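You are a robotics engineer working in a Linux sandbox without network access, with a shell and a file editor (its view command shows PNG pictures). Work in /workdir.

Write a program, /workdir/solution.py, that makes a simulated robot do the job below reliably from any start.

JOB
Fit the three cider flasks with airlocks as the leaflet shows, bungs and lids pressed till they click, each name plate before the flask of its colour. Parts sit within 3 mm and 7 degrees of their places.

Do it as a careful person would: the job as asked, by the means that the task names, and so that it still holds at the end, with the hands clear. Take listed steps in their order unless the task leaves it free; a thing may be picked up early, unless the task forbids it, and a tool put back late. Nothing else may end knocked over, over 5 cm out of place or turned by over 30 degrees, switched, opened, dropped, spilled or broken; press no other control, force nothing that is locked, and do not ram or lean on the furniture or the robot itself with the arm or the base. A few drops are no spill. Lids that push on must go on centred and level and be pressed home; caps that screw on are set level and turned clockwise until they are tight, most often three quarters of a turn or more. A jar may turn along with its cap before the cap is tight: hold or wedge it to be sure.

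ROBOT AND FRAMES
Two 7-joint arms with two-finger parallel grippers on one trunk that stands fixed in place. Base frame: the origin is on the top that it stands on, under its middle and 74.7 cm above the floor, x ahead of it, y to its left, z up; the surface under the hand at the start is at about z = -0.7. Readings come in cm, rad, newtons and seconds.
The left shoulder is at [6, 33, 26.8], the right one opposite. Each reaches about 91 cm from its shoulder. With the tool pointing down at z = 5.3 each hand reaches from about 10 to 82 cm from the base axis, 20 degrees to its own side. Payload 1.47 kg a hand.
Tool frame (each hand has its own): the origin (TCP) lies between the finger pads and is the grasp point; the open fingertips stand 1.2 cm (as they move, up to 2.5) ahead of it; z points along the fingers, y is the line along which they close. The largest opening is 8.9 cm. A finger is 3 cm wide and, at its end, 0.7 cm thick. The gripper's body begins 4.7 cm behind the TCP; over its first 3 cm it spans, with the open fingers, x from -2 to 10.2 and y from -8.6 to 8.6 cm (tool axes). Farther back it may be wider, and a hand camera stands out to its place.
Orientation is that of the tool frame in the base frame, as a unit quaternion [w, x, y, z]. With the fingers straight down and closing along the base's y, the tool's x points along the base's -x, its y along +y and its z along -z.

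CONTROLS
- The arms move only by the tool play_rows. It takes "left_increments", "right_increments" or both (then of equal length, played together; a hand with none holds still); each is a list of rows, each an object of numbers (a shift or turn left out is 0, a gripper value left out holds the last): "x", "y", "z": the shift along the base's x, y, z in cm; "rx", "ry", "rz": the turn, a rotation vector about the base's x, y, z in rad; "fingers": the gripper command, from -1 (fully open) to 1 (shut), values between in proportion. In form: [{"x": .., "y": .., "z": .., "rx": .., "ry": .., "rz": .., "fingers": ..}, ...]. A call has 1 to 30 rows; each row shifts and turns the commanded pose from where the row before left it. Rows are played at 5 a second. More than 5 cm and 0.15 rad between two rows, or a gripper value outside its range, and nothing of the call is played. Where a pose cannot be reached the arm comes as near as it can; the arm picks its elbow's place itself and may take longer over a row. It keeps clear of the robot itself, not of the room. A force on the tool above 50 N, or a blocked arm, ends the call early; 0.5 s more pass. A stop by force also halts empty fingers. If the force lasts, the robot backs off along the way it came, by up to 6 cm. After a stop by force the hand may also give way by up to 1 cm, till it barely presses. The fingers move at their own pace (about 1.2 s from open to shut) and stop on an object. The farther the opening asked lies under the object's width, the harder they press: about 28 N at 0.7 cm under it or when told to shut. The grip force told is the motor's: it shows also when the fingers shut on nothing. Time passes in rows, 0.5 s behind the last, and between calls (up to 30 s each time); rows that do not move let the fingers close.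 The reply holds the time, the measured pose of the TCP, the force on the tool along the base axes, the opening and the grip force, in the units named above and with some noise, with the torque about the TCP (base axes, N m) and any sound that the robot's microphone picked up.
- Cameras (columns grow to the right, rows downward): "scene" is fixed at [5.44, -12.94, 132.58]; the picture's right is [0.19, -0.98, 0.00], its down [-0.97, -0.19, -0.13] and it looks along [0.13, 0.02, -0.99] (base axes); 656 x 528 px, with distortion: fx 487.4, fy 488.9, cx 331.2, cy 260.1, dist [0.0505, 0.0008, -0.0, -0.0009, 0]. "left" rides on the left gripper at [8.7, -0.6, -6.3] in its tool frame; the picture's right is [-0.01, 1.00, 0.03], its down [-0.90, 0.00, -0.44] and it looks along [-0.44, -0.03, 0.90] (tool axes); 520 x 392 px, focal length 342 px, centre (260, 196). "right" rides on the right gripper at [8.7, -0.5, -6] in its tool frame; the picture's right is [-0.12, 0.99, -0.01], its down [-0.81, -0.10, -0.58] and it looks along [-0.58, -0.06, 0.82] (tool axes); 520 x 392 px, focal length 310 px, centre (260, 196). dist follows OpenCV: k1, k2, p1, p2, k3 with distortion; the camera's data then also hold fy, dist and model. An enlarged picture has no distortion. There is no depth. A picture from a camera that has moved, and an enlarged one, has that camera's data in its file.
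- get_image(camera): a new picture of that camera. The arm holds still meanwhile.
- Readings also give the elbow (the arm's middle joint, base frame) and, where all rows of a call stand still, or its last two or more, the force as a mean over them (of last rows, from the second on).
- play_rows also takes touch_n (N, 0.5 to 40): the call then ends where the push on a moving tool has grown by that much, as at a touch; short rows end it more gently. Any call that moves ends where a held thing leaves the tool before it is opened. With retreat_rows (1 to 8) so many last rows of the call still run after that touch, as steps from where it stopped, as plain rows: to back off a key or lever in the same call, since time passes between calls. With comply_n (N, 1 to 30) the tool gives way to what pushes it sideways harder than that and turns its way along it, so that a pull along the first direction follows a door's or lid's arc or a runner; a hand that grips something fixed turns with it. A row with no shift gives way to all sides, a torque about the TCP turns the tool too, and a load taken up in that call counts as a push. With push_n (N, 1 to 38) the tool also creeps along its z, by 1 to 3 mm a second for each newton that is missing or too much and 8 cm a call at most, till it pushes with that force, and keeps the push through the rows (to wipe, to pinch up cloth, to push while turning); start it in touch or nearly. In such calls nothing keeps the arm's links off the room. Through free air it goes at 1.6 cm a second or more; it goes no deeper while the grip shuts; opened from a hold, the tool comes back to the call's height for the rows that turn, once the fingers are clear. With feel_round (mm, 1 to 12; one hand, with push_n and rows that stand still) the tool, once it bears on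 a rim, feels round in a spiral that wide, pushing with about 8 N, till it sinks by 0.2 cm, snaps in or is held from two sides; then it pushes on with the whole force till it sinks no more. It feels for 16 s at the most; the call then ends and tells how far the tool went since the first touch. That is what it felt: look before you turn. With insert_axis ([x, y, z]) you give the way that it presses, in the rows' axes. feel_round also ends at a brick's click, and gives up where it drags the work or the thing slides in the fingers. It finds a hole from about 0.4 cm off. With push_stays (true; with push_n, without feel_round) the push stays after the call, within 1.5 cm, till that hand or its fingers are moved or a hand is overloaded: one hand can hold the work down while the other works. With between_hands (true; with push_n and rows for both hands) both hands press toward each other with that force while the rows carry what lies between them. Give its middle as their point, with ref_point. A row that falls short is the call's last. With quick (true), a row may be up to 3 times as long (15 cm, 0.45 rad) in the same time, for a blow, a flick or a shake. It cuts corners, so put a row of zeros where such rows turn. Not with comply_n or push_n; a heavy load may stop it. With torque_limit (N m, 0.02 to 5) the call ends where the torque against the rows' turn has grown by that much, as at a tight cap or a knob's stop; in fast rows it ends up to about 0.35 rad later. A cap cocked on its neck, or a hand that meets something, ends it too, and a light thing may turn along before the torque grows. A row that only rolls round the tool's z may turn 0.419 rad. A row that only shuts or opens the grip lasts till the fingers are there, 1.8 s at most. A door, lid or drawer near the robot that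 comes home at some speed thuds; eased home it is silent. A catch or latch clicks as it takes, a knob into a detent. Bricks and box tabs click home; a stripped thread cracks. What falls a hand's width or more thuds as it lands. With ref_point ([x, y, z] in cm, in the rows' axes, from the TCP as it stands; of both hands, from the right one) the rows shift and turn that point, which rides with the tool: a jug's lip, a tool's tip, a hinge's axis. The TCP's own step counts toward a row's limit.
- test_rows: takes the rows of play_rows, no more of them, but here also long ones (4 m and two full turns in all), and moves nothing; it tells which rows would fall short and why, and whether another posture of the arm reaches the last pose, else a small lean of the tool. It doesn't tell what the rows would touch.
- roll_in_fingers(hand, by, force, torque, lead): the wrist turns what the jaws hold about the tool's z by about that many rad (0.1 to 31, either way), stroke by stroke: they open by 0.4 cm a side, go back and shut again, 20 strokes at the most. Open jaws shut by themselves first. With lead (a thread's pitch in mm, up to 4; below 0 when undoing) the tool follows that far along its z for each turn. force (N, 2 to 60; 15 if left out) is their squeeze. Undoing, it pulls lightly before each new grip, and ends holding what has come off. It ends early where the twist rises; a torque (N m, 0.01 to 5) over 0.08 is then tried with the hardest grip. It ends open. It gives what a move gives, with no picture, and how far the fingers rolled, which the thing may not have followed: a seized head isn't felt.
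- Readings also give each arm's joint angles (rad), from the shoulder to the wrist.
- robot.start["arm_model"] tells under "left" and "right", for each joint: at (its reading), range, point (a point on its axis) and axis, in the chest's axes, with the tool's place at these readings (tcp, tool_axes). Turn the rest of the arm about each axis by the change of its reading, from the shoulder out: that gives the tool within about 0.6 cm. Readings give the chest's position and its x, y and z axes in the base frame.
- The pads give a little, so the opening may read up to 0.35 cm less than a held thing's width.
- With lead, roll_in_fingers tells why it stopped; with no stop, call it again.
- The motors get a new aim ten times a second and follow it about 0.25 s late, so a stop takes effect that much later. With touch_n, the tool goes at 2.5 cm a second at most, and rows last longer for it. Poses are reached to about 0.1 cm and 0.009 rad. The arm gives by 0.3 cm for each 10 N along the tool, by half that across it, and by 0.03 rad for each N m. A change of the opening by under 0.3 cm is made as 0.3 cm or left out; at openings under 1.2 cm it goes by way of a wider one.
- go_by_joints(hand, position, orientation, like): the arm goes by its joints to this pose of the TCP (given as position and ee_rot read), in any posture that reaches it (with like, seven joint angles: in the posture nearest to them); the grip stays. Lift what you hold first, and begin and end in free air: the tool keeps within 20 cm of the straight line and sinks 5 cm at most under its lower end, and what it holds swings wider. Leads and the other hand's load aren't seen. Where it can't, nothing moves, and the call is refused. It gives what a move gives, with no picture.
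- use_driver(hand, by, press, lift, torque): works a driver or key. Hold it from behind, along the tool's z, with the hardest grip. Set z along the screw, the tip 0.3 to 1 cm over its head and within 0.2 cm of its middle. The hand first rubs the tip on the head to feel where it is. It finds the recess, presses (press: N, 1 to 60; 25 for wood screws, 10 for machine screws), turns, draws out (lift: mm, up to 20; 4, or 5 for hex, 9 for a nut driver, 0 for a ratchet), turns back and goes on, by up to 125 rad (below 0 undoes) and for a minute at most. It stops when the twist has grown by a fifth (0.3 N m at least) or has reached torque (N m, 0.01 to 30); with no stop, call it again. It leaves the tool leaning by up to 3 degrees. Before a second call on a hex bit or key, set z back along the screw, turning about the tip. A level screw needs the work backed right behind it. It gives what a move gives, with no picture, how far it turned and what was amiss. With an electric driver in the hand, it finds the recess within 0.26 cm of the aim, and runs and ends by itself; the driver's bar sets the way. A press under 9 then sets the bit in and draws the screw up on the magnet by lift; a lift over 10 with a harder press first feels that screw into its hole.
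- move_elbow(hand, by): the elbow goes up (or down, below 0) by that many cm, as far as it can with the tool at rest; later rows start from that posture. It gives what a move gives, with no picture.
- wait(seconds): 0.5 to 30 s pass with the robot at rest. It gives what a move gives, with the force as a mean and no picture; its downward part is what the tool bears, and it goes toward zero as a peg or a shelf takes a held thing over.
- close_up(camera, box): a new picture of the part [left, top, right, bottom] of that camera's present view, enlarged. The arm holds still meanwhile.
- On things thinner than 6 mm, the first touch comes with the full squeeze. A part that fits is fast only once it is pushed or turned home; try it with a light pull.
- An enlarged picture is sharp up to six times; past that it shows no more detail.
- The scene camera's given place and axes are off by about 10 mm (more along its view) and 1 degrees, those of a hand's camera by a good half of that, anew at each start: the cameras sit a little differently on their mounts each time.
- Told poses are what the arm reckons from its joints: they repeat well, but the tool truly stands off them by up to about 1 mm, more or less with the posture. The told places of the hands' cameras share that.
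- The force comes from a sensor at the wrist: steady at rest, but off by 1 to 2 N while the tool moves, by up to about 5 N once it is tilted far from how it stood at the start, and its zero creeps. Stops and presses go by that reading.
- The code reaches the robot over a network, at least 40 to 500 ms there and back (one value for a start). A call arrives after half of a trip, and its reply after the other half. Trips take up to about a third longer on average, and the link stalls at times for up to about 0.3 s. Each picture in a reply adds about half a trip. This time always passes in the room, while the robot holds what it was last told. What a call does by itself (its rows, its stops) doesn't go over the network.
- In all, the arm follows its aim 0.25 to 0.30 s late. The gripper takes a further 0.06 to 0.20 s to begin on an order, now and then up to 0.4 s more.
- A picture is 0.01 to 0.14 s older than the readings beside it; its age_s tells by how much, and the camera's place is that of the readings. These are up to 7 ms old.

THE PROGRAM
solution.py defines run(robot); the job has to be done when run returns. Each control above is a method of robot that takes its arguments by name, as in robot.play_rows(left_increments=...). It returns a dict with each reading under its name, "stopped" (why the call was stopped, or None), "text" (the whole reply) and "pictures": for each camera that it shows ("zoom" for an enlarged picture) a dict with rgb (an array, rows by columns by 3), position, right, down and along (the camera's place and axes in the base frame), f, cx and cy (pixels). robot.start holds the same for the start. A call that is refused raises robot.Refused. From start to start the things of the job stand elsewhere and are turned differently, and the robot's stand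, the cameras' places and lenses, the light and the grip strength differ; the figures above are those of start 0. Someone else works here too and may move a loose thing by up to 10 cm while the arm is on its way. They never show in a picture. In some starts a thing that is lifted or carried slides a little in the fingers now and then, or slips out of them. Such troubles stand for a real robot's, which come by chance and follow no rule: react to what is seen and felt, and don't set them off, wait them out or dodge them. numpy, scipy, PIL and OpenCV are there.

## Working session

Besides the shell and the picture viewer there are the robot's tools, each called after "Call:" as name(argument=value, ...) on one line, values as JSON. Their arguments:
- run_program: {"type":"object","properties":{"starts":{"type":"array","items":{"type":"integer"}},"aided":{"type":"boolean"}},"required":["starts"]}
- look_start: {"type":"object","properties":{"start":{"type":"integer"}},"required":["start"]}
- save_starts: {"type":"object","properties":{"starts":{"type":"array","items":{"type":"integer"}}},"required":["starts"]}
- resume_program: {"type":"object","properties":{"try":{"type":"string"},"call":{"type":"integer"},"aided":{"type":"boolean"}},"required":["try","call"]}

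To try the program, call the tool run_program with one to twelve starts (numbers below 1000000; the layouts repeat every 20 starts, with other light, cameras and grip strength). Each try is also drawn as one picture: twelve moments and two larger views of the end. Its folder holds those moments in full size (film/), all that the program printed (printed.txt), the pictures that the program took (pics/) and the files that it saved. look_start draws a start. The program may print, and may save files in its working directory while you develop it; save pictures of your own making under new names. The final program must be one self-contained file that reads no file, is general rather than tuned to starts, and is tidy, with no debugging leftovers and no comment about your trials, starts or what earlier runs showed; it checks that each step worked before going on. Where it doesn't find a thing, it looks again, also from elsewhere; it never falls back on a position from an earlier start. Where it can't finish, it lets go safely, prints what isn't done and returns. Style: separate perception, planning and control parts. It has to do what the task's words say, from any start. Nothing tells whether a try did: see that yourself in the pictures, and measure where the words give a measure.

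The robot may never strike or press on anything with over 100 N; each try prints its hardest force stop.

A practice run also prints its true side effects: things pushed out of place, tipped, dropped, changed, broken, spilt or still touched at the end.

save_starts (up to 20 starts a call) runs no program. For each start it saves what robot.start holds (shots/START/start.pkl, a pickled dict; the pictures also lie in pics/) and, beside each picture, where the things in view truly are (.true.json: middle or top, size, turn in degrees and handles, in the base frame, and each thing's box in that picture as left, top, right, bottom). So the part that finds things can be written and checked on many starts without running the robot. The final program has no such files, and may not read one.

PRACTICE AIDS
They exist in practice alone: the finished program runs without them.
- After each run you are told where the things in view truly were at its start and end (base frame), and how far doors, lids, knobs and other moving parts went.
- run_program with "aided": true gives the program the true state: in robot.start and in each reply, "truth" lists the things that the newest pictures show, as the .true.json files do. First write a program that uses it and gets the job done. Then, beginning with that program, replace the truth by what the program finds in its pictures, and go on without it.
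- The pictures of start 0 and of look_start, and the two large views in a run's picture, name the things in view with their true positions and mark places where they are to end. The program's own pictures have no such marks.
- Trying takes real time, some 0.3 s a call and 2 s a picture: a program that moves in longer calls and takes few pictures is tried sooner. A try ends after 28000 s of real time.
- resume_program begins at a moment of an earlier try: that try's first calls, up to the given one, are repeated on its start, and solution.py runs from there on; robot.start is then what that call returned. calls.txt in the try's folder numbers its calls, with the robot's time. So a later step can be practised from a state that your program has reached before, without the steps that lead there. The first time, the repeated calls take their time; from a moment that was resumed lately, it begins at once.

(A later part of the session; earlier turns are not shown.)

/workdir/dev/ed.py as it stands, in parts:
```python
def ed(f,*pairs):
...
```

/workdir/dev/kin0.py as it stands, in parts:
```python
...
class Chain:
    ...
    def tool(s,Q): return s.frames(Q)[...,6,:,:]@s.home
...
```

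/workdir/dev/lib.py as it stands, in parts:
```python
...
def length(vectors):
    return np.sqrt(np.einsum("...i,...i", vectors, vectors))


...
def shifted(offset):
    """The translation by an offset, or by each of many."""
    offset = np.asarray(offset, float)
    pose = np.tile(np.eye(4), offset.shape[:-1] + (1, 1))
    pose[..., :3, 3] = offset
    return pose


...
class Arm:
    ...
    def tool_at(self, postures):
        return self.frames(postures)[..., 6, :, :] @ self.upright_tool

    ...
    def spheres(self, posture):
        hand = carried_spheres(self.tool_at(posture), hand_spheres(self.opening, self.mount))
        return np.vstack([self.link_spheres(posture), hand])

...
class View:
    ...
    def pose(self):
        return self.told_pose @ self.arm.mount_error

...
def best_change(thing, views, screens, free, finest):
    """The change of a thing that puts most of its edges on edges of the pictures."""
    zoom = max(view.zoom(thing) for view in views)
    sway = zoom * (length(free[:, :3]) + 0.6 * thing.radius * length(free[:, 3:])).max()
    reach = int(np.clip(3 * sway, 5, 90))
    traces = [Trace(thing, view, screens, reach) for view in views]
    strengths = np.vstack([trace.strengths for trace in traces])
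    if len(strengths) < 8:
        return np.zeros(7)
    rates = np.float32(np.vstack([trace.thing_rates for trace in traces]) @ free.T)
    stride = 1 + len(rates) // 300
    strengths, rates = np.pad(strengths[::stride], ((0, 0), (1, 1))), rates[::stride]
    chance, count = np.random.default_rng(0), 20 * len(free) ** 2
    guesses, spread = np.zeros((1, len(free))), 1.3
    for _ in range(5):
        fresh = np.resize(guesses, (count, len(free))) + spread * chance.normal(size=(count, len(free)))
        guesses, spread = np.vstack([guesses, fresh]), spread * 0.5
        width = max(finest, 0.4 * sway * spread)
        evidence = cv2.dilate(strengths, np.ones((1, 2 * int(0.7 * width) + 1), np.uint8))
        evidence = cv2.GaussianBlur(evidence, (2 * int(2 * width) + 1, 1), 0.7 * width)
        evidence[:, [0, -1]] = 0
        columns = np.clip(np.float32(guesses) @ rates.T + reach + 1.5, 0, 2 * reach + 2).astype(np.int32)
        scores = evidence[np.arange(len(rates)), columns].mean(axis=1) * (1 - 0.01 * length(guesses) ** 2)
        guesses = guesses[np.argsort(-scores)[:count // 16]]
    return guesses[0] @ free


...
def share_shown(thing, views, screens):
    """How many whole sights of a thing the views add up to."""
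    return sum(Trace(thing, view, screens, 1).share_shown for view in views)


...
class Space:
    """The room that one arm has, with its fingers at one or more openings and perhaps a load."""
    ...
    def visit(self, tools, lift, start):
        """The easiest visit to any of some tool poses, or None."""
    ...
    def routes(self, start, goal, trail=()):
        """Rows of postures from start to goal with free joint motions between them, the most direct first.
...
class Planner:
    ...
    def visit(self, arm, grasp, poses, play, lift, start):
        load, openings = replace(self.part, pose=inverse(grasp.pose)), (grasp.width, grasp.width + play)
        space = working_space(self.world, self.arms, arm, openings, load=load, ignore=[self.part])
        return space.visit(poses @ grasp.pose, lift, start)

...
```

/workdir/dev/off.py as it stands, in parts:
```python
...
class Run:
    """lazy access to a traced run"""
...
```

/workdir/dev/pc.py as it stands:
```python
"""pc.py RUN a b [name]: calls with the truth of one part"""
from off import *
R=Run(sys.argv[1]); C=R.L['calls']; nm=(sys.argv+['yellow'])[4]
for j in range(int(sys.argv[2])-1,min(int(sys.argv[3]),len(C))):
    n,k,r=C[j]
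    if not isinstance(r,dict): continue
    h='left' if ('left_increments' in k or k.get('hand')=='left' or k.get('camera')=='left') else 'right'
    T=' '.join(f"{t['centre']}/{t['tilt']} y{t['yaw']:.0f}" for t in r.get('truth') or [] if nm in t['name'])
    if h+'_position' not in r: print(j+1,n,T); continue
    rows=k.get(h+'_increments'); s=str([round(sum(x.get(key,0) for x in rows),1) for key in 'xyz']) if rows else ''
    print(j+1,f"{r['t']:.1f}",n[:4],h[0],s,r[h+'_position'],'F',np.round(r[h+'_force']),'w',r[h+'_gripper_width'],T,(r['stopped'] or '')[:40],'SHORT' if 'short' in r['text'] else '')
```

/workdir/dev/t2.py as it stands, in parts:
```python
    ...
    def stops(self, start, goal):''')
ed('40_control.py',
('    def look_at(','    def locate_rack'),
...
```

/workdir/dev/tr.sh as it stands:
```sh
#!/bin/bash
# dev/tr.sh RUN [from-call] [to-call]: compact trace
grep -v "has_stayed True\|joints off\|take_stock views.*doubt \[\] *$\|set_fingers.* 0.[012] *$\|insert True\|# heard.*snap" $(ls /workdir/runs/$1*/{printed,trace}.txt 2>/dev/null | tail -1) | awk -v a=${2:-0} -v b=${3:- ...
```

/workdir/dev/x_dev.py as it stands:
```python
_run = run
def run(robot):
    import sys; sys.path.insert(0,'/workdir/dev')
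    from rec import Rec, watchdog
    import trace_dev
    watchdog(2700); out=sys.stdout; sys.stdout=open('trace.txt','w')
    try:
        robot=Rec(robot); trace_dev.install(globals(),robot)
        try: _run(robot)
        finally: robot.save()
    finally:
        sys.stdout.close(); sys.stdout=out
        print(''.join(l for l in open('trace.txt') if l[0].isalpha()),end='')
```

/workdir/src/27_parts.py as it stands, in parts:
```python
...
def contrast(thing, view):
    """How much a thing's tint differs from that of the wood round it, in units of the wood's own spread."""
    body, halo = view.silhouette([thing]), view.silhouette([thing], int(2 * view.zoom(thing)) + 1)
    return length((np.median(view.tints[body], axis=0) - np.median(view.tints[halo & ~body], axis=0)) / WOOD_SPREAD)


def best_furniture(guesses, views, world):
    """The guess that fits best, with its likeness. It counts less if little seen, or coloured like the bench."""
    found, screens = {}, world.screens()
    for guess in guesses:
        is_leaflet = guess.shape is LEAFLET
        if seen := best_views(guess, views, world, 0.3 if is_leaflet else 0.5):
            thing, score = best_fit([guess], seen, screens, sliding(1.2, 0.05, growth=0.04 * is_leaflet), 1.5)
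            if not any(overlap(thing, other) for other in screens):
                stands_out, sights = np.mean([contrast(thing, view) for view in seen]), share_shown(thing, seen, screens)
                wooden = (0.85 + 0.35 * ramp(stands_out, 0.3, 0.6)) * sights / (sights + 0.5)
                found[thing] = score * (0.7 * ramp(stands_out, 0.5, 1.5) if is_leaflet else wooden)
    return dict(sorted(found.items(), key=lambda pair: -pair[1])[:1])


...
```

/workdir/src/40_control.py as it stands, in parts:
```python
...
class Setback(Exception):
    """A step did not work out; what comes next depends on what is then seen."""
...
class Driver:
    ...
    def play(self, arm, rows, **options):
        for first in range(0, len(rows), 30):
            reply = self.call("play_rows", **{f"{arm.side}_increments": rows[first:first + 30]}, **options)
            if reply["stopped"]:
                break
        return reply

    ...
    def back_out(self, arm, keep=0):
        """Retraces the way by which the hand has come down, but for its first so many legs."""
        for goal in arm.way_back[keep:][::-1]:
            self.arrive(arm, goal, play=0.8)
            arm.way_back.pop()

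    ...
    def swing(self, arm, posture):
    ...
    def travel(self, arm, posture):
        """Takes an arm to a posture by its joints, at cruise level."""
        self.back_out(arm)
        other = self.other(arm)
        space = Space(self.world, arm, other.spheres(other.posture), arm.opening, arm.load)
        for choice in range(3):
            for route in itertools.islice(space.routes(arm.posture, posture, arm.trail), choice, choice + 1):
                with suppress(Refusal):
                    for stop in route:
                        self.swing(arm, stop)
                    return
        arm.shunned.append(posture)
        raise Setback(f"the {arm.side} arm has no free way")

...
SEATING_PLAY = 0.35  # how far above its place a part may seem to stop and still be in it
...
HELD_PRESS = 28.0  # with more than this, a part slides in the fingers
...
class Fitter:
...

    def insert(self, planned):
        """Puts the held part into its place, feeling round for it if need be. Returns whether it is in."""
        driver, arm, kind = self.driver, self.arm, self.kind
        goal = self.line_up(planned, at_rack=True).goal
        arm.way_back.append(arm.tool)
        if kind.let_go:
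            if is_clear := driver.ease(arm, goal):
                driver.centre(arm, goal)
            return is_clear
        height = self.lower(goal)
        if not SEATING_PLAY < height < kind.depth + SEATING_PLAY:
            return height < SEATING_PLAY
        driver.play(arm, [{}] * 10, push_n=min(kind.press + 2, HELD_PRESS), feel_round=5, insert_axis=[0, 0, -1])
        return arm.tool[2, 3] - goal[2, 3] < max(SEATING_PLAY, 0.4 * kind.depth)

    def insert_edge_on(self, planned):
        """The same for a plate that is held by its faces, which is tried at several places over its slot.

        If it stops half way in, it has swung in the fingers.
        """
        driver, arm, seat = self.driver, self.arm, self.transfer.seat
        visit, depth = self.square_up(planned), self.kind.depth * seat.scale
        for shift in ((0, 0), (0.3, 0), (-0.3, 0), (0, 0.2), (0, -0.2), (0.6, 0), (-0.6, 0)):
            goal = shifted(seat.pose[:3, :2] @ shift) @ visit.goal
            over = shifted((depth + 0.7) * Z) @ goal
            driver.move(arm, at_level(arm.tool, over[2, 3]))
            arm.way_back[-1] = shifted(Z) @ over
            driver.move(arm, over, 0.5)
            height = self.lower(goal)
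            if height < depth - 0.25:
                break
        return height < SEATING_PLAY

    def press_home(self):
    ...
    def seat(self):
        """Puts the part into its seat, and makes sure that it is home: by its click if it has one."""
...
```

View /workdir/tmp/a.jpg

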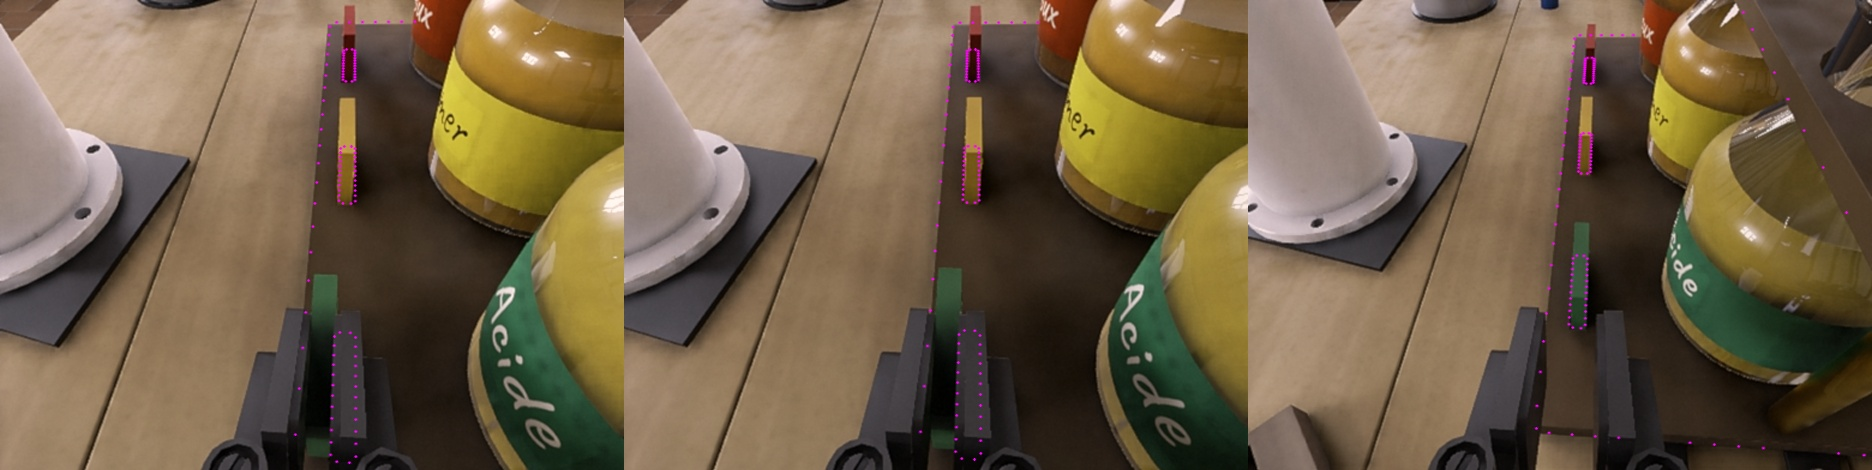

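```bash
cd /workdir/dev; cat > e1.py <<'E'
from ed import ed
ed('40_control.py','''    def insert(self, planned):
''','''    def feel_in(self, goal):
        """Feels round with a held part that bears on a rim. Returns whether it has gone in."""
        arm, kind = self.arm, self.kind
        self.driver.play(arm, [{}] * 10, push_n=min(kind.press + 2, HELD_PRESS), feel_round=5, insert_axis=[0, 0, -1])
        return arm.tool[2, 3] - goal[2, 3] < max(SEATING_PLAY, 0.4 * kind.depth)

    def insert(self, planned):
''',('''        if not SEATING_PLAY < height < kind.depth + SEATING_PLAY:''','''    def insert_edge_on('''),
'''        return height < SEATING_PLAY or (height < kind.depth + SEATING_PLAY and self.feel_in(goal))

''','''(0.6, 0), (-0.6, 0)):''','''(0.6, 0), (-0.6, 0), (0, 0)):''','''            if height < depth - 0.25:
                break
        return height < SEATING_PLAY
''','''            if height < depth - 0.25:
                return height < SEATING_PLAY
        return height < depth + SEATING_PLAY and self.feel_in(goal)
''')
E
python e1.py; cd ..; python dev/build.py dev/x_dev.py; cd dev; cat > t7.py <<'E'
from off import *
for d in sorted(glob.glob('/workdir/runs/0[45]*')):
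    try: R=Run(d.split('/')[-1])
    except Exception as e: continue
    C=R.L['calls']; st=R.L['start']
    for i,(n,k,r) in enumerate(C):
        if isinstance(r,dict) and 'left_position' in r: st=r
        if n=='go_by_joints' and isinstance(r,str):
            a=R.A[k['hand']]; q0=np.array(st[k['hand']+'_joint angles']); q1=np.array(k['like']); S=np.linspace(q0,q1,20); tr=a.tool_at(S)[:,:3,3]
            print(d[-12:],i,k['hand'][0],q0,q1,np.round(tr[0]),np.round(tr[-1]),'sag %.1f'%(min(tr[0,2],tr[-1,2])-tr[:,2].min()),'w',st[k['hand']+'_gripper_width'])
E
python t7.py | cut -c1-220
```

```text
2541 lines
042_start121 31 l [ 0.27 -0.34  0.55  0.9  -0.31  0.8   0.88] [ 0.73 -0.75  0.85  0.77 -0.44  0.8   0.82] [ 22.   3. 100.] [-31.  23. 100.] sag 0.0 w 8.88
042_start132 187 r [-2.2  -0.08  1.24  1.8   0.43  2.17 -0.08] [-2.27  0.28  1.66  1.69  0.19  1.94 -2.29] [ 31. -50.  36.] [ 36. -51.  37.] sag 0.6 w 0.76
042_start132 190 r [-2.01 -0.03  1.32  1.66  0.31  2.   -1.2 ] [-2.27  0.28  1.66  1.69  0.19  1.94 -2.29] [ 38. -49.  37.] [ 36. -51.  37.] sag 0.6 w 0.76
043_start124 80 r [ 1.11  0.46 -2.19  1.86  0.37  1.56  1.92] [ 1.16 -0.14 -1.14  1.4   0.69  1.4  -0.2 ] [ 34. -63.  37.] [ 56. -21.  59.] sag 0.7 w 4.88
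043_start124 81 r [ 1.11  0.46 -2.19  1.86  0.37  1.56  1.92] [ 1.16 -0.14 -1.14  1.4   0.69  1.4  -0.2 ] [ 34. -63.  37.] [ 56. -21.  59.] sag 0.7 w 4.88
043_start124 82 r [ 1.11  0.46 -2.19  1.86  0.37  1.56  1.92] [ 1.16 -0.14 -1.14  1.4   0.69  1.4  -0.2 ] [ 34. -63.  37.] [ 56. -21.  59.] sag 0.7 w 4.88
043_start124 136 r [ 0.28 -0.11 -1.8   1.73 -0.04  0.58 -0.65] [ 1.08 -0.05 -1.54  1.54  0.61  1.03 -0.9 ] [  7. -97.  45.] [ 63. -52.  52.] sag 0.0 w 0.8
043_start127 201 l [-0.65 -0.33  0.73  1.34 -0.86  0.65  0.9 ] [-0.07 -0.09  0.76  2.06 -1.85 -0.4   1.71] [55. 24. 85.] [ 37. -14.  36.] sag 0.0 w 3.67
043_start127 203 l [-0.39 -0.18  0.8   1.67 -1.4   0.1   1.41] [-0.07 -0.09  0.76  2.06 -1.85 -0.4   1.71] [58.  0. 66.] [ 37. -14.  36.] sag 0.0 w 3.67
044_start130 66 r [ 0.68  0.35  2.54  1.47 -0.15  1.64 -1.18] [ 0.42  1.19  2.75  0.82  0.09  2.54 -2.04] [-35. -28.  54.] [ 22. -17.  63.] sag 0.0 w 2.01
044_start133 76 l [-1.35  0.38  2.38  2.15  0.03  0.67 -0.5 ] [-0.57 -0.02  1.37  1.49  0.51  0.83 -1.49] [ 33. -11.  37.] [ 44. -16.  57.] sag 0.0 w 0.84
044_start133 77 l [-1.35  0.38  2.38  2.15  0.03  0.67 -0.5 ] [-0.57 -0.02  1.37  1.49  0.51  0.83 -1.49] [ 33. -11.  37.] [ 44. -16.  57.] sag 0.0 w 0.84
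045_start130 37 l [-0.16 -0.56  0.11  0.94 -0.22  1.54 -0.13] [ 1.01 -1.    0.28  0.86 -0.44  1.15 -0.27] [26. 36. 88.] [-9. 46. 99.] sag 0.0 w 1.95
045_start131 6 l [ 1.2  -0.67 -0.06  2.16  0.01  1.4  -1.54] [ 0.77  0.29  0.32  1.09  0.    1.74 -0.76] [20.  3. 42.] [ 33. -13.  44.] sag 0.0 w 8.88
045_start131 8 l [ 0.99 -0.14  0.21  1.62  0.08  1.6  -1.14] [ 0.77  0.29  0.32  1.09  0.    1.74 -0.76] [20. -8. 43.] [ 33. -13.  44.] sag 0.0 w 8.88
045_start131 10 l [ 0.98  0.08  0.23  1.39  0.12  1.7  -0.95] [ 0.77  0.29  0.32  1.09  0.    1.74 -0.76] [ 20. -13.  42.] [ 33. -13.  44.] sag 0.0 w 8.88
045_start135 78 r [ 0.29  0.01 -0.49  1.64 -1.57  0.48  2.18] [ 0.74 -0.19 -0.41  1.87 -2.09 -0.28  2.16] [ 69. -50.  59.] [55. -5. 52.] sag 0.0 w 0.83
045_start135 79 r [ 0.29  0.01 -0.49  1.64 -1.57  0.48  2.18] [ 0.55 -0.18 -0.2   1.84 -2.11 -0.31  2.25] [ 69. -50.  59.] [54. -3. 52.] sag 0.0 w 0.83
045_start135 80 r [ 0.29  0.01 -0.49  1.64 -1.57  0.48  2.18] [ 0.69 -0.26 -0.15  1.85 -2.05 -0.29  2.15] [ 69. -50.  59.] [46.  5. 57.] sag 0.0 w 0.83
045_start135 107 r [ 0.58 -0.01 -0.77  1.65 -1.58  0.47  2.2 ] [ 0.75 -0.2  -0.41  1.87 -2.09 -0.28  2.17] [ 69. -50.  59.] [55. -5. 52.] sag 0.0 w 0.83
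045_start135 108 r [ 0.58 -0.01 -0.77  1.65 -1.58  0.47  2.2 ] [ 0.69 -0.18 -0.34  1.84 -2.11 -0.31  2.26] [ 69. -50.  59.] [54. -3. 52.] sag 0.0 w 0.83
045_start135 374 r [ 1.26  0.07  0.05  1.65 -0.01  2.25 -0.37] [ 1.18  0.25 -0.25  1.4  -0.36  2.18  2.53] [14. -5. 36.] [34. -8. 37.] sag 0.1 w 4.28
/046_start96 344 r [ 1.92  0.07 -0.61  1.59 -0.41  2.41  0.56] [ 1.83  0.61 -1.66  1.98 -0.26  2.3   2.25] [21. -9. 42.] [ 26. -31.  37.] sag 0.8 w 2.4
/048_start85 95 l [ 2.62 -0.23 -1.67  1.76  0.05  1.09  2.33] [ 0.61 -0.17 -0.83  1.38  0.02  1.51  1.17] [ 39. -11.  35.] [52. 46. 54.] sag 0.0 w 0.84
/048_start85 96 l [ 2.62 -0.23 -1.67  1.76  0.05  1.09  2.33] [ 0.53 -0.15 -0.77  1.34  0.01  1.5   1.24] [ 39. -11.  35.] [53. 47. 55.] sag 0.0 w 0.84
051_start210 39 l [-0.17 -0.55  0.12  0.93 -0.23  1.52 -0.14] [ 1.01 -1.    0.28  0.86 -0.44  1.14 -0.28] [26. 36. 89.] [ -9.  47. 100.] sag 0.0 w 2.0
051_start212 107 r [ 0.65  0.59 -1.81  1.75  0.04  2.16  2.34] [ 0.58  0.13 -1.24  1.46  0.04  2.04  0.51] [ 23. -56.  37.] [ 37. -54.  40.] sag 0.7 w 0.78
051_start212 108 r [ 0.65  0.59 -1.81  1.75  0.04  2.16  2.34] [ 0.58  0.13 -1.24  1.46  0.04  2.04  0.51] [ 23. -56.  37.] [ 37. -54.  40.] sag 0.7 w 0.78
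051_start212 109 r [ 0.65  0.59 -1.81  1.75  0.04  2.16  2.34] [ 0.58  0.13 -1.24  1.46  0.04  2.04  0.51] [ 23. -56.  37.] [ 37. -54.  40.] sag 0.7 w 0.78
051_start213 75 l [-1.34  0.38  2.38  2.15  0.03  0.68 -0.49] [-0.57 -0.02  1.36  1.48  0.5   0.83 -1.48] [ 33. -11.  37.] [ 44. -16.  57.] sag 0.0 w 0.83
051_start213 76 l [-1.34  0.38  2.38  2.15  0.03  0.68 -0.49] [-0.57 -0.02  1.36  1.48  0.5   0.83 -1.48] [ 33. -11.  37.] [ 44. -16.  57.] sag 0.0 w 0.83
051_start213 272 l [-1.3  -0.1  -0.08  1.   -0.01  2.02  0.01] [-1.37 -0.05  0.24  1.36 -0.64  1.02  0.41] [13. 70. 62.] [21. 89. 65.] sag 0.1 w 5.63
051_start213 273 l [-1.3  -0.1  -0.08  1.   -0.01  2.02  0.01] [-1.46 -0.01  0.46  1.53 -0.99  0.48  0.72] [13. 70. 62.] [37. 89. 65.] sag 0.0 w 5.63
051_start213 274 l [-1.3  -0.1  -0.08  1.   -0.01  2.02  0.01] [-1.43 -0.03  0.42  1.59 -1.    0.45  0.74] [13. 70. 62.] [38. 89. 63.] sag 0.1 w 5.63
051_start215 80 r [ 0.62  0.   -0.82  1.65 -1.58  0.47  2.21] [ 0.75 -0.2  -0.41  1.87 -2.09 -0.28  2.16] [ 69. -50.  59.] [55. -5. 51.] sag 0.0 w 0.83
051_start215 81 r [ 0.62  0.   -0.82  1.65 -1.58  0.47  2.21] [ 0.71 -0.18 -0.36  1.85 -2.12 -0.31  2.26] [ 69. -50.  59.] [54. -4. 52.] sag 0.0 w 0.83
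051_start217 312 l [-0.36 -0.52  0.09  0.92 -0.23  1.51 -0.08] [ 0.58 -0.95  0.27  0.83 -0.44  1.   -0.18] [26. 41. 89.] [-14.  39. 103.] sag 0.0 w 4.76
```

```bash
cd /workdir/dev; cat > e1.py <<'E'
from ed import ed
ed('40_control.py',('''        """Takes an arm to a posture by its joints, at cruise level."""''','''        arm.shunned.append(posture)
        raise Setback(f"the {arm.side} arm has no free way")'''),'''        """Takes an arm to a posture by its joints, at cruise level. If a leg is refused, it goes another way."""
        def is_untried(route):
            legs = itertools.pairwise([arm.posture, *route])
            return all(length(np.hstack(leg) - tried) > 0.5 for leg in legs for tried in refused)

        self.back_out(arm)
        other, refused = self.other(arm), []
        space = Space(self.world, arm, other.spheres(other.posture), arm.opening, arm.load)
        while len(refused) < 5 and (route := next(filter(is_untried, space.routes(arm.posture, posture, arm.trail)), 0)):
            try:
                for stop in route:
                    self.swing(arm, stop)
                return
            except Refusal:
                refused.append(np.hstack([arm.posture, stop]))
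''')
E
python e1.py; cd ..; awk 'length>120 {print FILENAME": "FNR}' src/*.py
```

```text
src/27_parts.py: 232
src/40_control.py: 141
```

```bash
cd /workdir/dev; cat > e1.py <<'E'
from ed import ed
ed('40_control.py','''        while len(refused) < 5 and (route := next(filter(is_untried, space.routes(arm.posture, posture, arm.trail)), 0)):
            try:
''','''        for _ in range(5):
            route = next(filter(is_untried, space.routes(arm.posture, posture, arm.trail)), None)
            if not route:
                break
            try:
''')
ed('27_parts.py','''                stands_out, sights = np.mean([contrast(thing, view) for view in seen]), share_shown(thing, seen, screens)
''','''                stands_out = np.mean([contrast(thing, view) for view in seen])
                sights = share_shown(thing, seen, screens)
''')
E
python e1.py; cd ..; awk 'length>120 {print FILENAME": "FNR}' src/*.py; python dev/build.py dev/x_dev.py; cat dev/trace_dev.py | cut -c1-200; cat dev/prep.py; cd tmp; for n in 3 12; do timeout 280 python ../dev/dry.py $n 2>&1 | tail -3 & done; wait
```

```text
2550 lines
"""prints what the program does; G = the program's globals"""
import numpy as np, time, functools, pickle
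def install(G,robot):
    np.set_printoptions(suppress=True,precision=2,linewidth=200)
    Thing,Visit,diff=G['Thing'],G['Visit'],G['difference']
    def fmt(x):
        if isinstance(x,Thing): return f'{x.shape.name}@{x.middle}/{np.degrees(np.arccos(np.clip(x.pose[2,2],-1,1))):.0f}'
        if isinstance(x,G['Arm']): return x.side[0]
        if isinstance(x,Visit): return f'goal{x.goal[:3,3]}'
        if isinstance(x,G['Transfer']): return f"{x.pick.arm.side} {fmt(x.part)} w{x.grasp.width:.1f} tilt {np.degrees(np.arccos(-x.pick.goal[2,2].clip(-1,1))):.0f}->{np.degrees(np.arccos(-x.place.goa
        if isinstance(x,G['Shape']): return x.name
        if isinstance(x,np.ndarray): return str(x[:3,3] if x.shape==(4,4) else x)
        if isinstance(x,float): return f'{x:.2f}'
        if isinstance(x,dict): return '{'+', '.join(f'{fmt(k)}:{fmt(v)}' for k,v in x.items())+'}'
        if isinstance(x,(list,tuple)): return '['+' '.join(filter(None,map(fmt,x)))+']'
        return str(x) if isinstance(x,(bool,int,str,np.bool_,type(None))) else ''
    def stamp(): return f'{len(robot.calls):4d} {robot.last["t"]:4.0f}'
    def wrap(owner,name,show=None):
        f=owner[name] if isinstance(owner,dict) else getattr(owner,name)
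        def g(*a,**k):
            t=time.process_time(); r=f(*a,**k); t=time.process_time()-t
            print(stamp(),name,show(r,*a,**k) if show else fmt(r),f'({t:.0f}s)' if t>2 else '',flush=True); return r
        owner.__setitem__(name,g) if isinstance(owner,dict) else setattr(owner,name,g)
    def truth(th):
        T=robot.log[-1].get('truth') or []
        T=[t for t in T if t['name'].endswith(th.shape.name)]
        if not T: return ''
        t=min(T,key=lambda t:np.linalg.norm(t['centre']-th.middle)); return f" err{th.middle-t['centre']}/{t['tilt']}"
    def dump(w,arms):
        s=lambda t:(t.shape.name,t.pose,t.scale)
        robot.worlds[len(robot.calls)]=dict(rack=s(w.rack),loose=[s(t) for t in w.loose],fitted=[(k.name,i) for k,i in w.fitted],mount={a.side:a.mount_error for a in arms})
    robot.worlds={}
    wrap(G,'find_rack'); wrap(G,'match_plates'); wrap(G,'calibrate',lambda r,l,V,s,**k:f'{r.pose[:3,3]} {r.scale:.3f} {G["support"](r,V,s):.2f}')
    wrap(G,'take_stock',lambda r,w,V:f'views {len(V)} missing {[(s.name,w.missing(s)) for s in G["KINDS"]+G["FURNITURE"] if w.missing(s)]} doubt {fmt(r)}')
    wrap(G,'next_transfer',lambda r,w,arms,seat:(dump(w,arms),f'======== {fmt(r)}')[1])
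    wrap(G,'follow_up',lambda r,w,v,p:f'{fmt(p)}{truth(p)} share {G["share_shown"](p,[v],w.screens()):.2f} like {G["likeness"](p,[v],w):.2f} losses {len(w.losses)}')
    wrap(G,'find_held',lambda r,p,v:f'moved {(r.middle-p.middle)@v.tool[:3,:3]} {np.degrees(np.linalg.norm(diff(p.pose,r.pose)[1])):.1f}deg{truth(r)}')
    wrap(G,'find_standing',lambda r,p,v,w:f'moved {(r.middle-p.middle)@p.pose[:3,:3]}{truth(r)}')
    wrap(G,'rack_offset',lambda r,v,w,s:f'{G["carried"](r,s.middle)-s.middle}')
    wrap(G,'find_seated',lambda r,s,v,w:f'{r and r.middle-s.middle}{r and fmt(r).split("]")[1]}{r and truth(r)}')
    wrap(G['Scout'],'look_at',lambda r,s,t,*a:f'{t} {[(v.arm.side,v.eye) for v in r]}')
    wrap(G['Driver'],'sink',lambda r,d,a,g,f:f'{f} -> {r:.2f} side {(a.tool-g)[:2,3]} clicks {d.clicks}')
    wrap(G['Driver'],'set_fingers',lambda r,d,a,o:f'{o:.2f} -> {a.opening:.2f} {robot.last[a.side+"_gripper_force"]}')
    wrap(G['Driver'],'centre',lambda r,d,a,g:f'{G["carried"](a.tool,a.load.middle)-G["carried"](g,a.load.middle)}')
    for n in ('insert','insert_edge_on','press_home'): wrap(G['Fitter'],n,lambda r,f,*a:f'{fmt(r)} clicks {f.driver.clicks}')
    wrap(G,'has_stayed',lambda r,p,v,w:f'{r}')
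    if robot.resumed and robot.resumed['world']:
        D=robot.resumed['world']; SH={s.name:s for s in [G['RACK']]+G['FURNITURE']+G['KINDS']}; mk=lambda t:Thing(SH[t[0]],t[1],t[2])
        def survey(s):
            w=s.world; w.rack=mk(D['rack']); w.loose=[mk(t) for t in D['loose']]
            w.fixtures=[Thing(G['ARM_FOOT'],G['shifted'](a.shoulder*(1,1,0))) for a in s.arms]+[Thing(G['MAST_FOOT'],np.eye(4)),Thing(G['WALL'],w.rack.pose)]
            for n,i in D['fitted']: w.fitted[SH[n],i]=w.seat(SH[n],i)
            for a in s.arms: a.mount_error=D['mount'][a.side]; a.parking=G['parking'](w,a)
            return G['PLATES']
        G['Scout'].survey=survey; fill=G['Job'].fill
        G['Job'].fill=lambda j,*a:fill(j,*a) if len(j.world.fitted)<len(D['fitted'])+robot.resumed['more'] else None
"""python dev/prep.py RUN CALL [N]: prepares a resume with the logged world; it stops after N more parts are fitted"""
import sys,glob,pickle
L=pickle.load(open(glob.glob(f'/workdir/runs/{sys.argv[1]}*')[0]+'/log.pkl','rb')); c=int(sys.argv[2]); W=L['worlds'] or {}; k=max([k for k in W if k<=c],default=None)
pickle.dump(dict(start=L['start'],call=c,world=W.get(k),more=int((sys.argv+[99])[3])),open('/workdir/tmp/resume.pkl','wb')); print('world from call',k)
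 446    0 press_home None clicks 6 
All three flasks are fitted.
451 14.78320050239563
 453    0 press_home None clicks 6 
All three flasks are fitted.
458 17.873450994491577
```

```bash
cd /workdir; python dev/prep.py 051_start212 120 1; sed -n 115,119p runs/051_start212/calls.txt | cut -c1-120
```

```text
world from call 120
115 238.3 s play_rows
116 239.5 s play_rows
117 242.0 s play_rows
118 247.0 s play_rows
119 248.4 s go_by_joints
```

Call:
resume_program(try="051_start212", call=117, aided=true)

```text
start 212: the program ran to its end; ended at 339 s after 72 calls; force stops 0; side effects: none; picture: runs/052_start212/film.png
truly, at the start (base frame, cm): airlock cup middle [41.4, -7.6, 3.3], turned 140.0 degrees; airlock bell middle [25.7, 24.8, 1.3], turned 147.0 degrees; red name plate middle [28.7, -59.4, 2.4], turned 147.0 degrees; airlock cup middle [49.8, -7.6, 3.3], turned 55.0 degrees; yellow name plate middle [22.5, -55.4, 2.4], turned -33.0 degrees; airlock cup middle [32.6, 17.1, 3.3], turned -34.0 degrees; airlock bell middle [46.3, -37.0, 1.3], turned -133.0 degrees; green name plate middle [16.3, -51.4, 2.4], turned -33.0 degrees; rubber bung middle [55.2, -8.4, 1.0], turned -17.0 degrees; airlock lid middle [45.8, 11.1, 0.8], turned 86.0 degrees; rubber bung middle [62.4, -30.6, 1.0], turned 47.0 degrees; airlock lid middle [46.1, -52.9, 0.8], turned 116.0 degrees; rubber bung middle [38.2, 10.5, 1.0], turned -127.0 degrees; airlock lid middle [42.1, -70.8, 0.8], turned 10.0 degrees; airlock rest middle [25.2, 7.8, 0.9], turned -62.0 degrees; slotted block middle [22.5, -55.4, 0.4], turned -33.0 degrees
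truly, at the end (base frame, cm): airlock cup middle [41.4, -7.6, 3.3], turned 140.0 degrees; airlock bell middle [25.7, 24.8, 1.3], turned 147.0 degrees; airlock cup middle [49.8, -7.6, 3.3], turned 55.0 degrees; yellow name plate middle [24.2, -26.6, 2.3], turned 102.0 degrees; airlock cup middle [32.6, 17.1, 3.3], turned -34.0 degrees; airlock bell middle [46.3, -37.0, 1.3], turned -133.0 degrees; green name plate middle [26.9, -38.3, 2.3], turned -77.0 degrees; rubber bung middle [55.2, -8.4, 1.0], turned -17.0 degrees; airlock lid middle [45.8, 11.1, 0.8], turned 86.0 degrees; rubber bung middle [62.4, -30.6, 1.0], turned 47.0 degrees; airlock lid middle [46.1, -52.9, 0.8], turned 116.0 degrees; rubber bung middle [38.2, 10.5, 1.0], turned -127.0 degrees; airlock lid middle [42.1, -70.8, 0.8], turned 10.0 degrees
Not done: the bung of the left flask, the cup of the left flask, the bell of the left flask, the lid of the left flask, the bung of the middle flask, the cup of the middle flask, the bell of the middle flask, the lid of the middle flask, the bung of the right flask, the cup of the right flask, the bell of the right flask, the lid of the right flask.
```

```bash
cd /workdir/dev; ./tr.sh 052_start212 | cut -c1-150 | grep -v "sink 4"; rm -f ../tmp/resume.pkl; grep -n "resume" rec.py
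```

```text
 123 242 ==== right green@[16.29 -51.59 2.37]/0 w0.8 tilt 45->45 seat True (4s)
 127 251 follow_up green@[16.27 -51.61 2.37]/0 err[0.07 -0.11 -0.03]/0 s0.71 l0.56
 132 259 set_fingers -0.44 -> 0.78 28.0 
 # refused go_by_joints it found no way there; nothing moved
 145 285 set_fingers -0.44 -> 0.78 27.5 
 146 285 find_standing moved [0.01 0.01 -0.] err[0.04 -0.07 -0.02]/0 
 146 285 rack_offset [0.04 -0.15 0.] 
 151 291 sink 8.0 -> 0.92 c0 
 156 296 sink 8.0 -> 1.03 c0 
 161 302 sink 8.0 -> 1.03 c0 
 166 307 sink 8.0 -> 1.03 c0 
 171 312 sink 8.0 -> 1.03 c0 
 176 317 sink 8.0 -> 1.01 c0 
 181 323 sink 8.0 -> 0.99 c0 
 185 328 insert_edge_on True c0 
 186 329 sink 8 -> 0.00 c0 
 190 333 rack_offset [-0.03 -0.16 0.] 
 190 333 find_seated [0.07 -0.02 0.]/0 err[-0.02 0.08 -0.06]/0 
Not done: the bung of the left flask, the cup of the left flask, the bell of the left flask, the lid of the left flask, the bung of the middle flask, 
 # calls 192 pics 6 sim 339 robot wall 93 own 5
11:        s.r=r; s.start=r.start; s.Refused=r.Refused; s.calls=[]; s.last=r.start; s.log=[]; s.wall=0; s.t0=time.time(); s.resumed=None
13:            s.resumed=R=pickle.load(open('/workdir/tmp/resume.pkl','rb')); s.calls=[('old',{},'')]*R['call']
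```

```bash
cd /workdir; sed -n 10,14p dev/rec.py | cut -c1-200; python dev/prep.py 051_start212 120 1; sed -i 's/for shift in ((0, 0), (0.3, 0).*/for shift in ((0.2, -0.2),):/' solution.py; grep -n "for shift in ((" solution.py
```

```text
    def __init__(s,r):
        s.r=r; s.start=r.start; s.Refused=r.Refused; s.calls=[]; s.last=r.start; s.log=[]; s.wall=0; s.t0=time.time(); s.resumed=None
        if r.start.get('t',1)>0.5:
            s.resumed=R=pickle.load(open('/workdir/tmp/resume.pkl','rb')); s.calls=[('old',{},'')]*R['call']
            s.start={**R['start'],**s.wait(seconds=0.5)}; s.start['pictures']={c:s.get_image(camera=c)['pictures'][c] for c in('left','right')}
world from call 120
2391:        for shift in ((0.2, -0.2),):
```

Call:
resume_program(try="051_start212", call=117, aided=true)

```text
start 212: the program ran to its end; ended at 306 s after 39 calls; force stops 0; side effects: none; picture: runs/053_start212/film.png
truly, at the start (base frame, cm): airlock cup middle [41.4, -7.6, 3.3], turned 140.0 degrees; airlock bell middle [25.7, 24.8, 1.3], turned 147.0 degrees; red name plate middle [28.7, -59.4, 2.4], turned 147.0 degrees; airlock cup middle [49.8, -7.6, 3.3], turned 55.0 degrees; yellow name plate middle [22.5, -55.4, 2.4], turned -33.0 degrees; airlock cup middle [32.6, 17.1, 3.3], turned -34.0 degrees; airlock bell middle [46.3, -37.0, 1.3], turned -133.0 degrees; green name plate middle [16.3, -51.4, 2.4], turned -33.0 degrees; rubber bung middle [55.2, -8.4, 1.0], turned -17.0 degrees; airlock lid middle [45.8, 11.1, 0.8], turned 86.0 degrees; rubber bung middle [62.4, -30.6, 1.0], turned 47.0 degrees; airlock lid middle [46.1, -52.9, 0.8], turned 116.0 degrees; rubber bung middle [38.2, 10.5, 1.0], turned -127.0 degrees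; airlock lid middle [42.1, -70.8, 0.8], turned 10.0 degrees; airlock rest middle [25.2, 7.8, 0.9], turned -62.0 degrees; slotted block middle [22.5, -55.4, 0.4], turned -33.0 degrees
truly, at the end (base frame, cm): airlock cup middle [41.4, -7.6, 3.3], turned 140.0 degrees; airlock bell middle [25.7, 24.8, 1.3], turned 147.0 degrees; airlock cup middle [49.8, -7.6, 3.3], turned 55.0 degrees; yellow name plate middle [24.2, -26.6, 2.3], turned 102.0 degrees; airlock cup middle [32.6, 17.1, 3.3], turned -34.0 degrees; airlock bell middle [46.3, -37.0, 1.3], turned -133.0 degrees; green name plate middle [26.8, -38.3, 2.3], turned -78.0 degrees; rubber bung middle [55.2, -8.4, 1.0], turned -17.0 degrees; airlock lid middle [45.8, 11.1, 0.8], turned 86.0 degrees; rubber bung middle [62.4, -30.6, 1.0], turned 47.0 degrees; airlock lid middle [46.1, -52.9, 0.8], turned 116.0 degrees; rubber bung middle [38.2, 10.5, 1.0], turned -127.0 degrees; airlock lid middle [42.1, -70.8, 0.8], turned 10.0 degrees
Not done: the bung of the left flask, the cup of the left flask, the bell of the left flask, the lid of the left flask, the bung of the middle flask, the cup of the middle flask, the bell of the middle flask, the lid of the middle flask, the bung of the right flask, the cup of the right flask, the bell of the right flask, the lid of the right flask.
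```

```bash
cd /workdir/dev; ./tr.sh 053_start212 | cut -c1-150 | grep -v "sink 4";  python pc.py 053_start212 149 158 green | cut -c1-220
```

```text
 123 242 ==== right green@[16.29 -51.59 2.37]/0 w0.8 tilt 45->45 seat True (4s)
 127 251 follow_up green@[16.25 -51.61 2.37]/0 err[0.05 -0.11 -0.03]/0 s0.65 l0.49
 132 260 set_fingers -0.44 -> 0.78 28.0 
 # refused go_by_joints it found no way there; nothing moved
 145 285 set_fingers -0.44 -> 0.78 27.2 
 146 285 find_standing moved [-0.1 0.02 0.] err[0.03 -0.06 -0.02]/0 
 146 285 rack_offset [0.03 -0.12 0.] 
 151 291 sink 8.0 -> 0.99 c0 
 # stop 152 stopped in row 10 (right hand): it sank and bears again, or is held from two sides
 152 296 insert_edge_on True c0 
 153 297 sink 8 -> 0.00 c0 
 157 300 rack_offset [-0. -0.17 0.] 
 157 300 find_seated [0.01 -0.02 0.]/0 err[0.03 0.09 -0.06]/0 
Not done: the bung of the left flask, the cup of the left flask, the bell of the left flask, the lid of the left flask, the bung of the middle flask, 
 # calls 159 pics 6 sim 306 robot wall 66 own 5
149 288.5 play r [-0.0, 0.1, -0.3] [27.14, -40.48, 6.71] F [-0. -0. -0.] w 0.78 [26.7, -38.4, 3.8]/0 y-77  
150 290.0 play r [0.0, 0.0, -2.3] [27.18, -40.53, 6.18] F [0. 0. 1.] w 0.78 [26.7, -38.4, 3.3]/0 y-77 stopped in row 4 (right hand): the force 
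151 291.1 play r [0.0, 0.0, -2.2] [27.18, -40.52, 6.18] F [0. 0. 1.] w 0.78 [26.7, -38.4, 3.3]/0 y-77 stopped in row 2 (right hand): the force 
152 295.5 play r [0, 0, 0] [27.34, -40.47, 5.21] F [-0. -0.  0.] w 0.78 [26.8, -38.3, 2.3]/1 y-78 stopped in row 10 (right hand): it sank  
153 296.6 play r [0.0, 0.0, -1.2] [27.35, -40.47, 5.21] F [-0.  0.  1.] w 0.78 [26.8, -38.3, 2.3]/1 y-78 stopped in row 2 (right hand): the force 
154 298.0 play r [0, 0, 0] [27.35, -40.47, 5.21] F [-0. -0.  0.] w 1.43 [26.8, -38.3, 2.3]/0 y-78  
155 298.9 play r [-0.2, -0.1, 2.7] [27.17, -40.59, 7.84] F [-0.  0.  0.] w 1.43 [26.8, -38.3, 2.3]/0 y-78  
156 300.3 play r [-1.0, -5.0, 4.8] [26.14, -45.65, 12.65] F [-0.  0.  0.] w 1.43 [26.8, -38.3, 2.3]/0 y-78  
157 get_image [26.8, -38.3, 2.3]/0 y-78
158 303.1 play r [0.1, 0.1, 24.1] [26.32, -45.51, 36.8] F [ 0. -0. -0.] w 1.43 [26.8, -38.3, 2.3]/0 y-78  
```

```bash
cd /workdir/dev; cat > e1.py <<'E'
from ed import ed
ed('40_control.py',('''        for shift in ((0, 0), (0.3, 0)''','''            over = shifted((depth'''),'''        for shift in (0.0, 0.3, -0.3, 0.6, -0.6, 0.0):
            goal = shifted(shift * seat.pose[:3, 0]) @ visit.goal
''')
E
python e1.py; cd ..; python dev/build.py dev/x_dev.py; rm -f tmp/resume.pkl; df -h /workdir | tail -1
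```

```text
2550 lines
/dev/vda        252G  7.2G   75G   9% /
```

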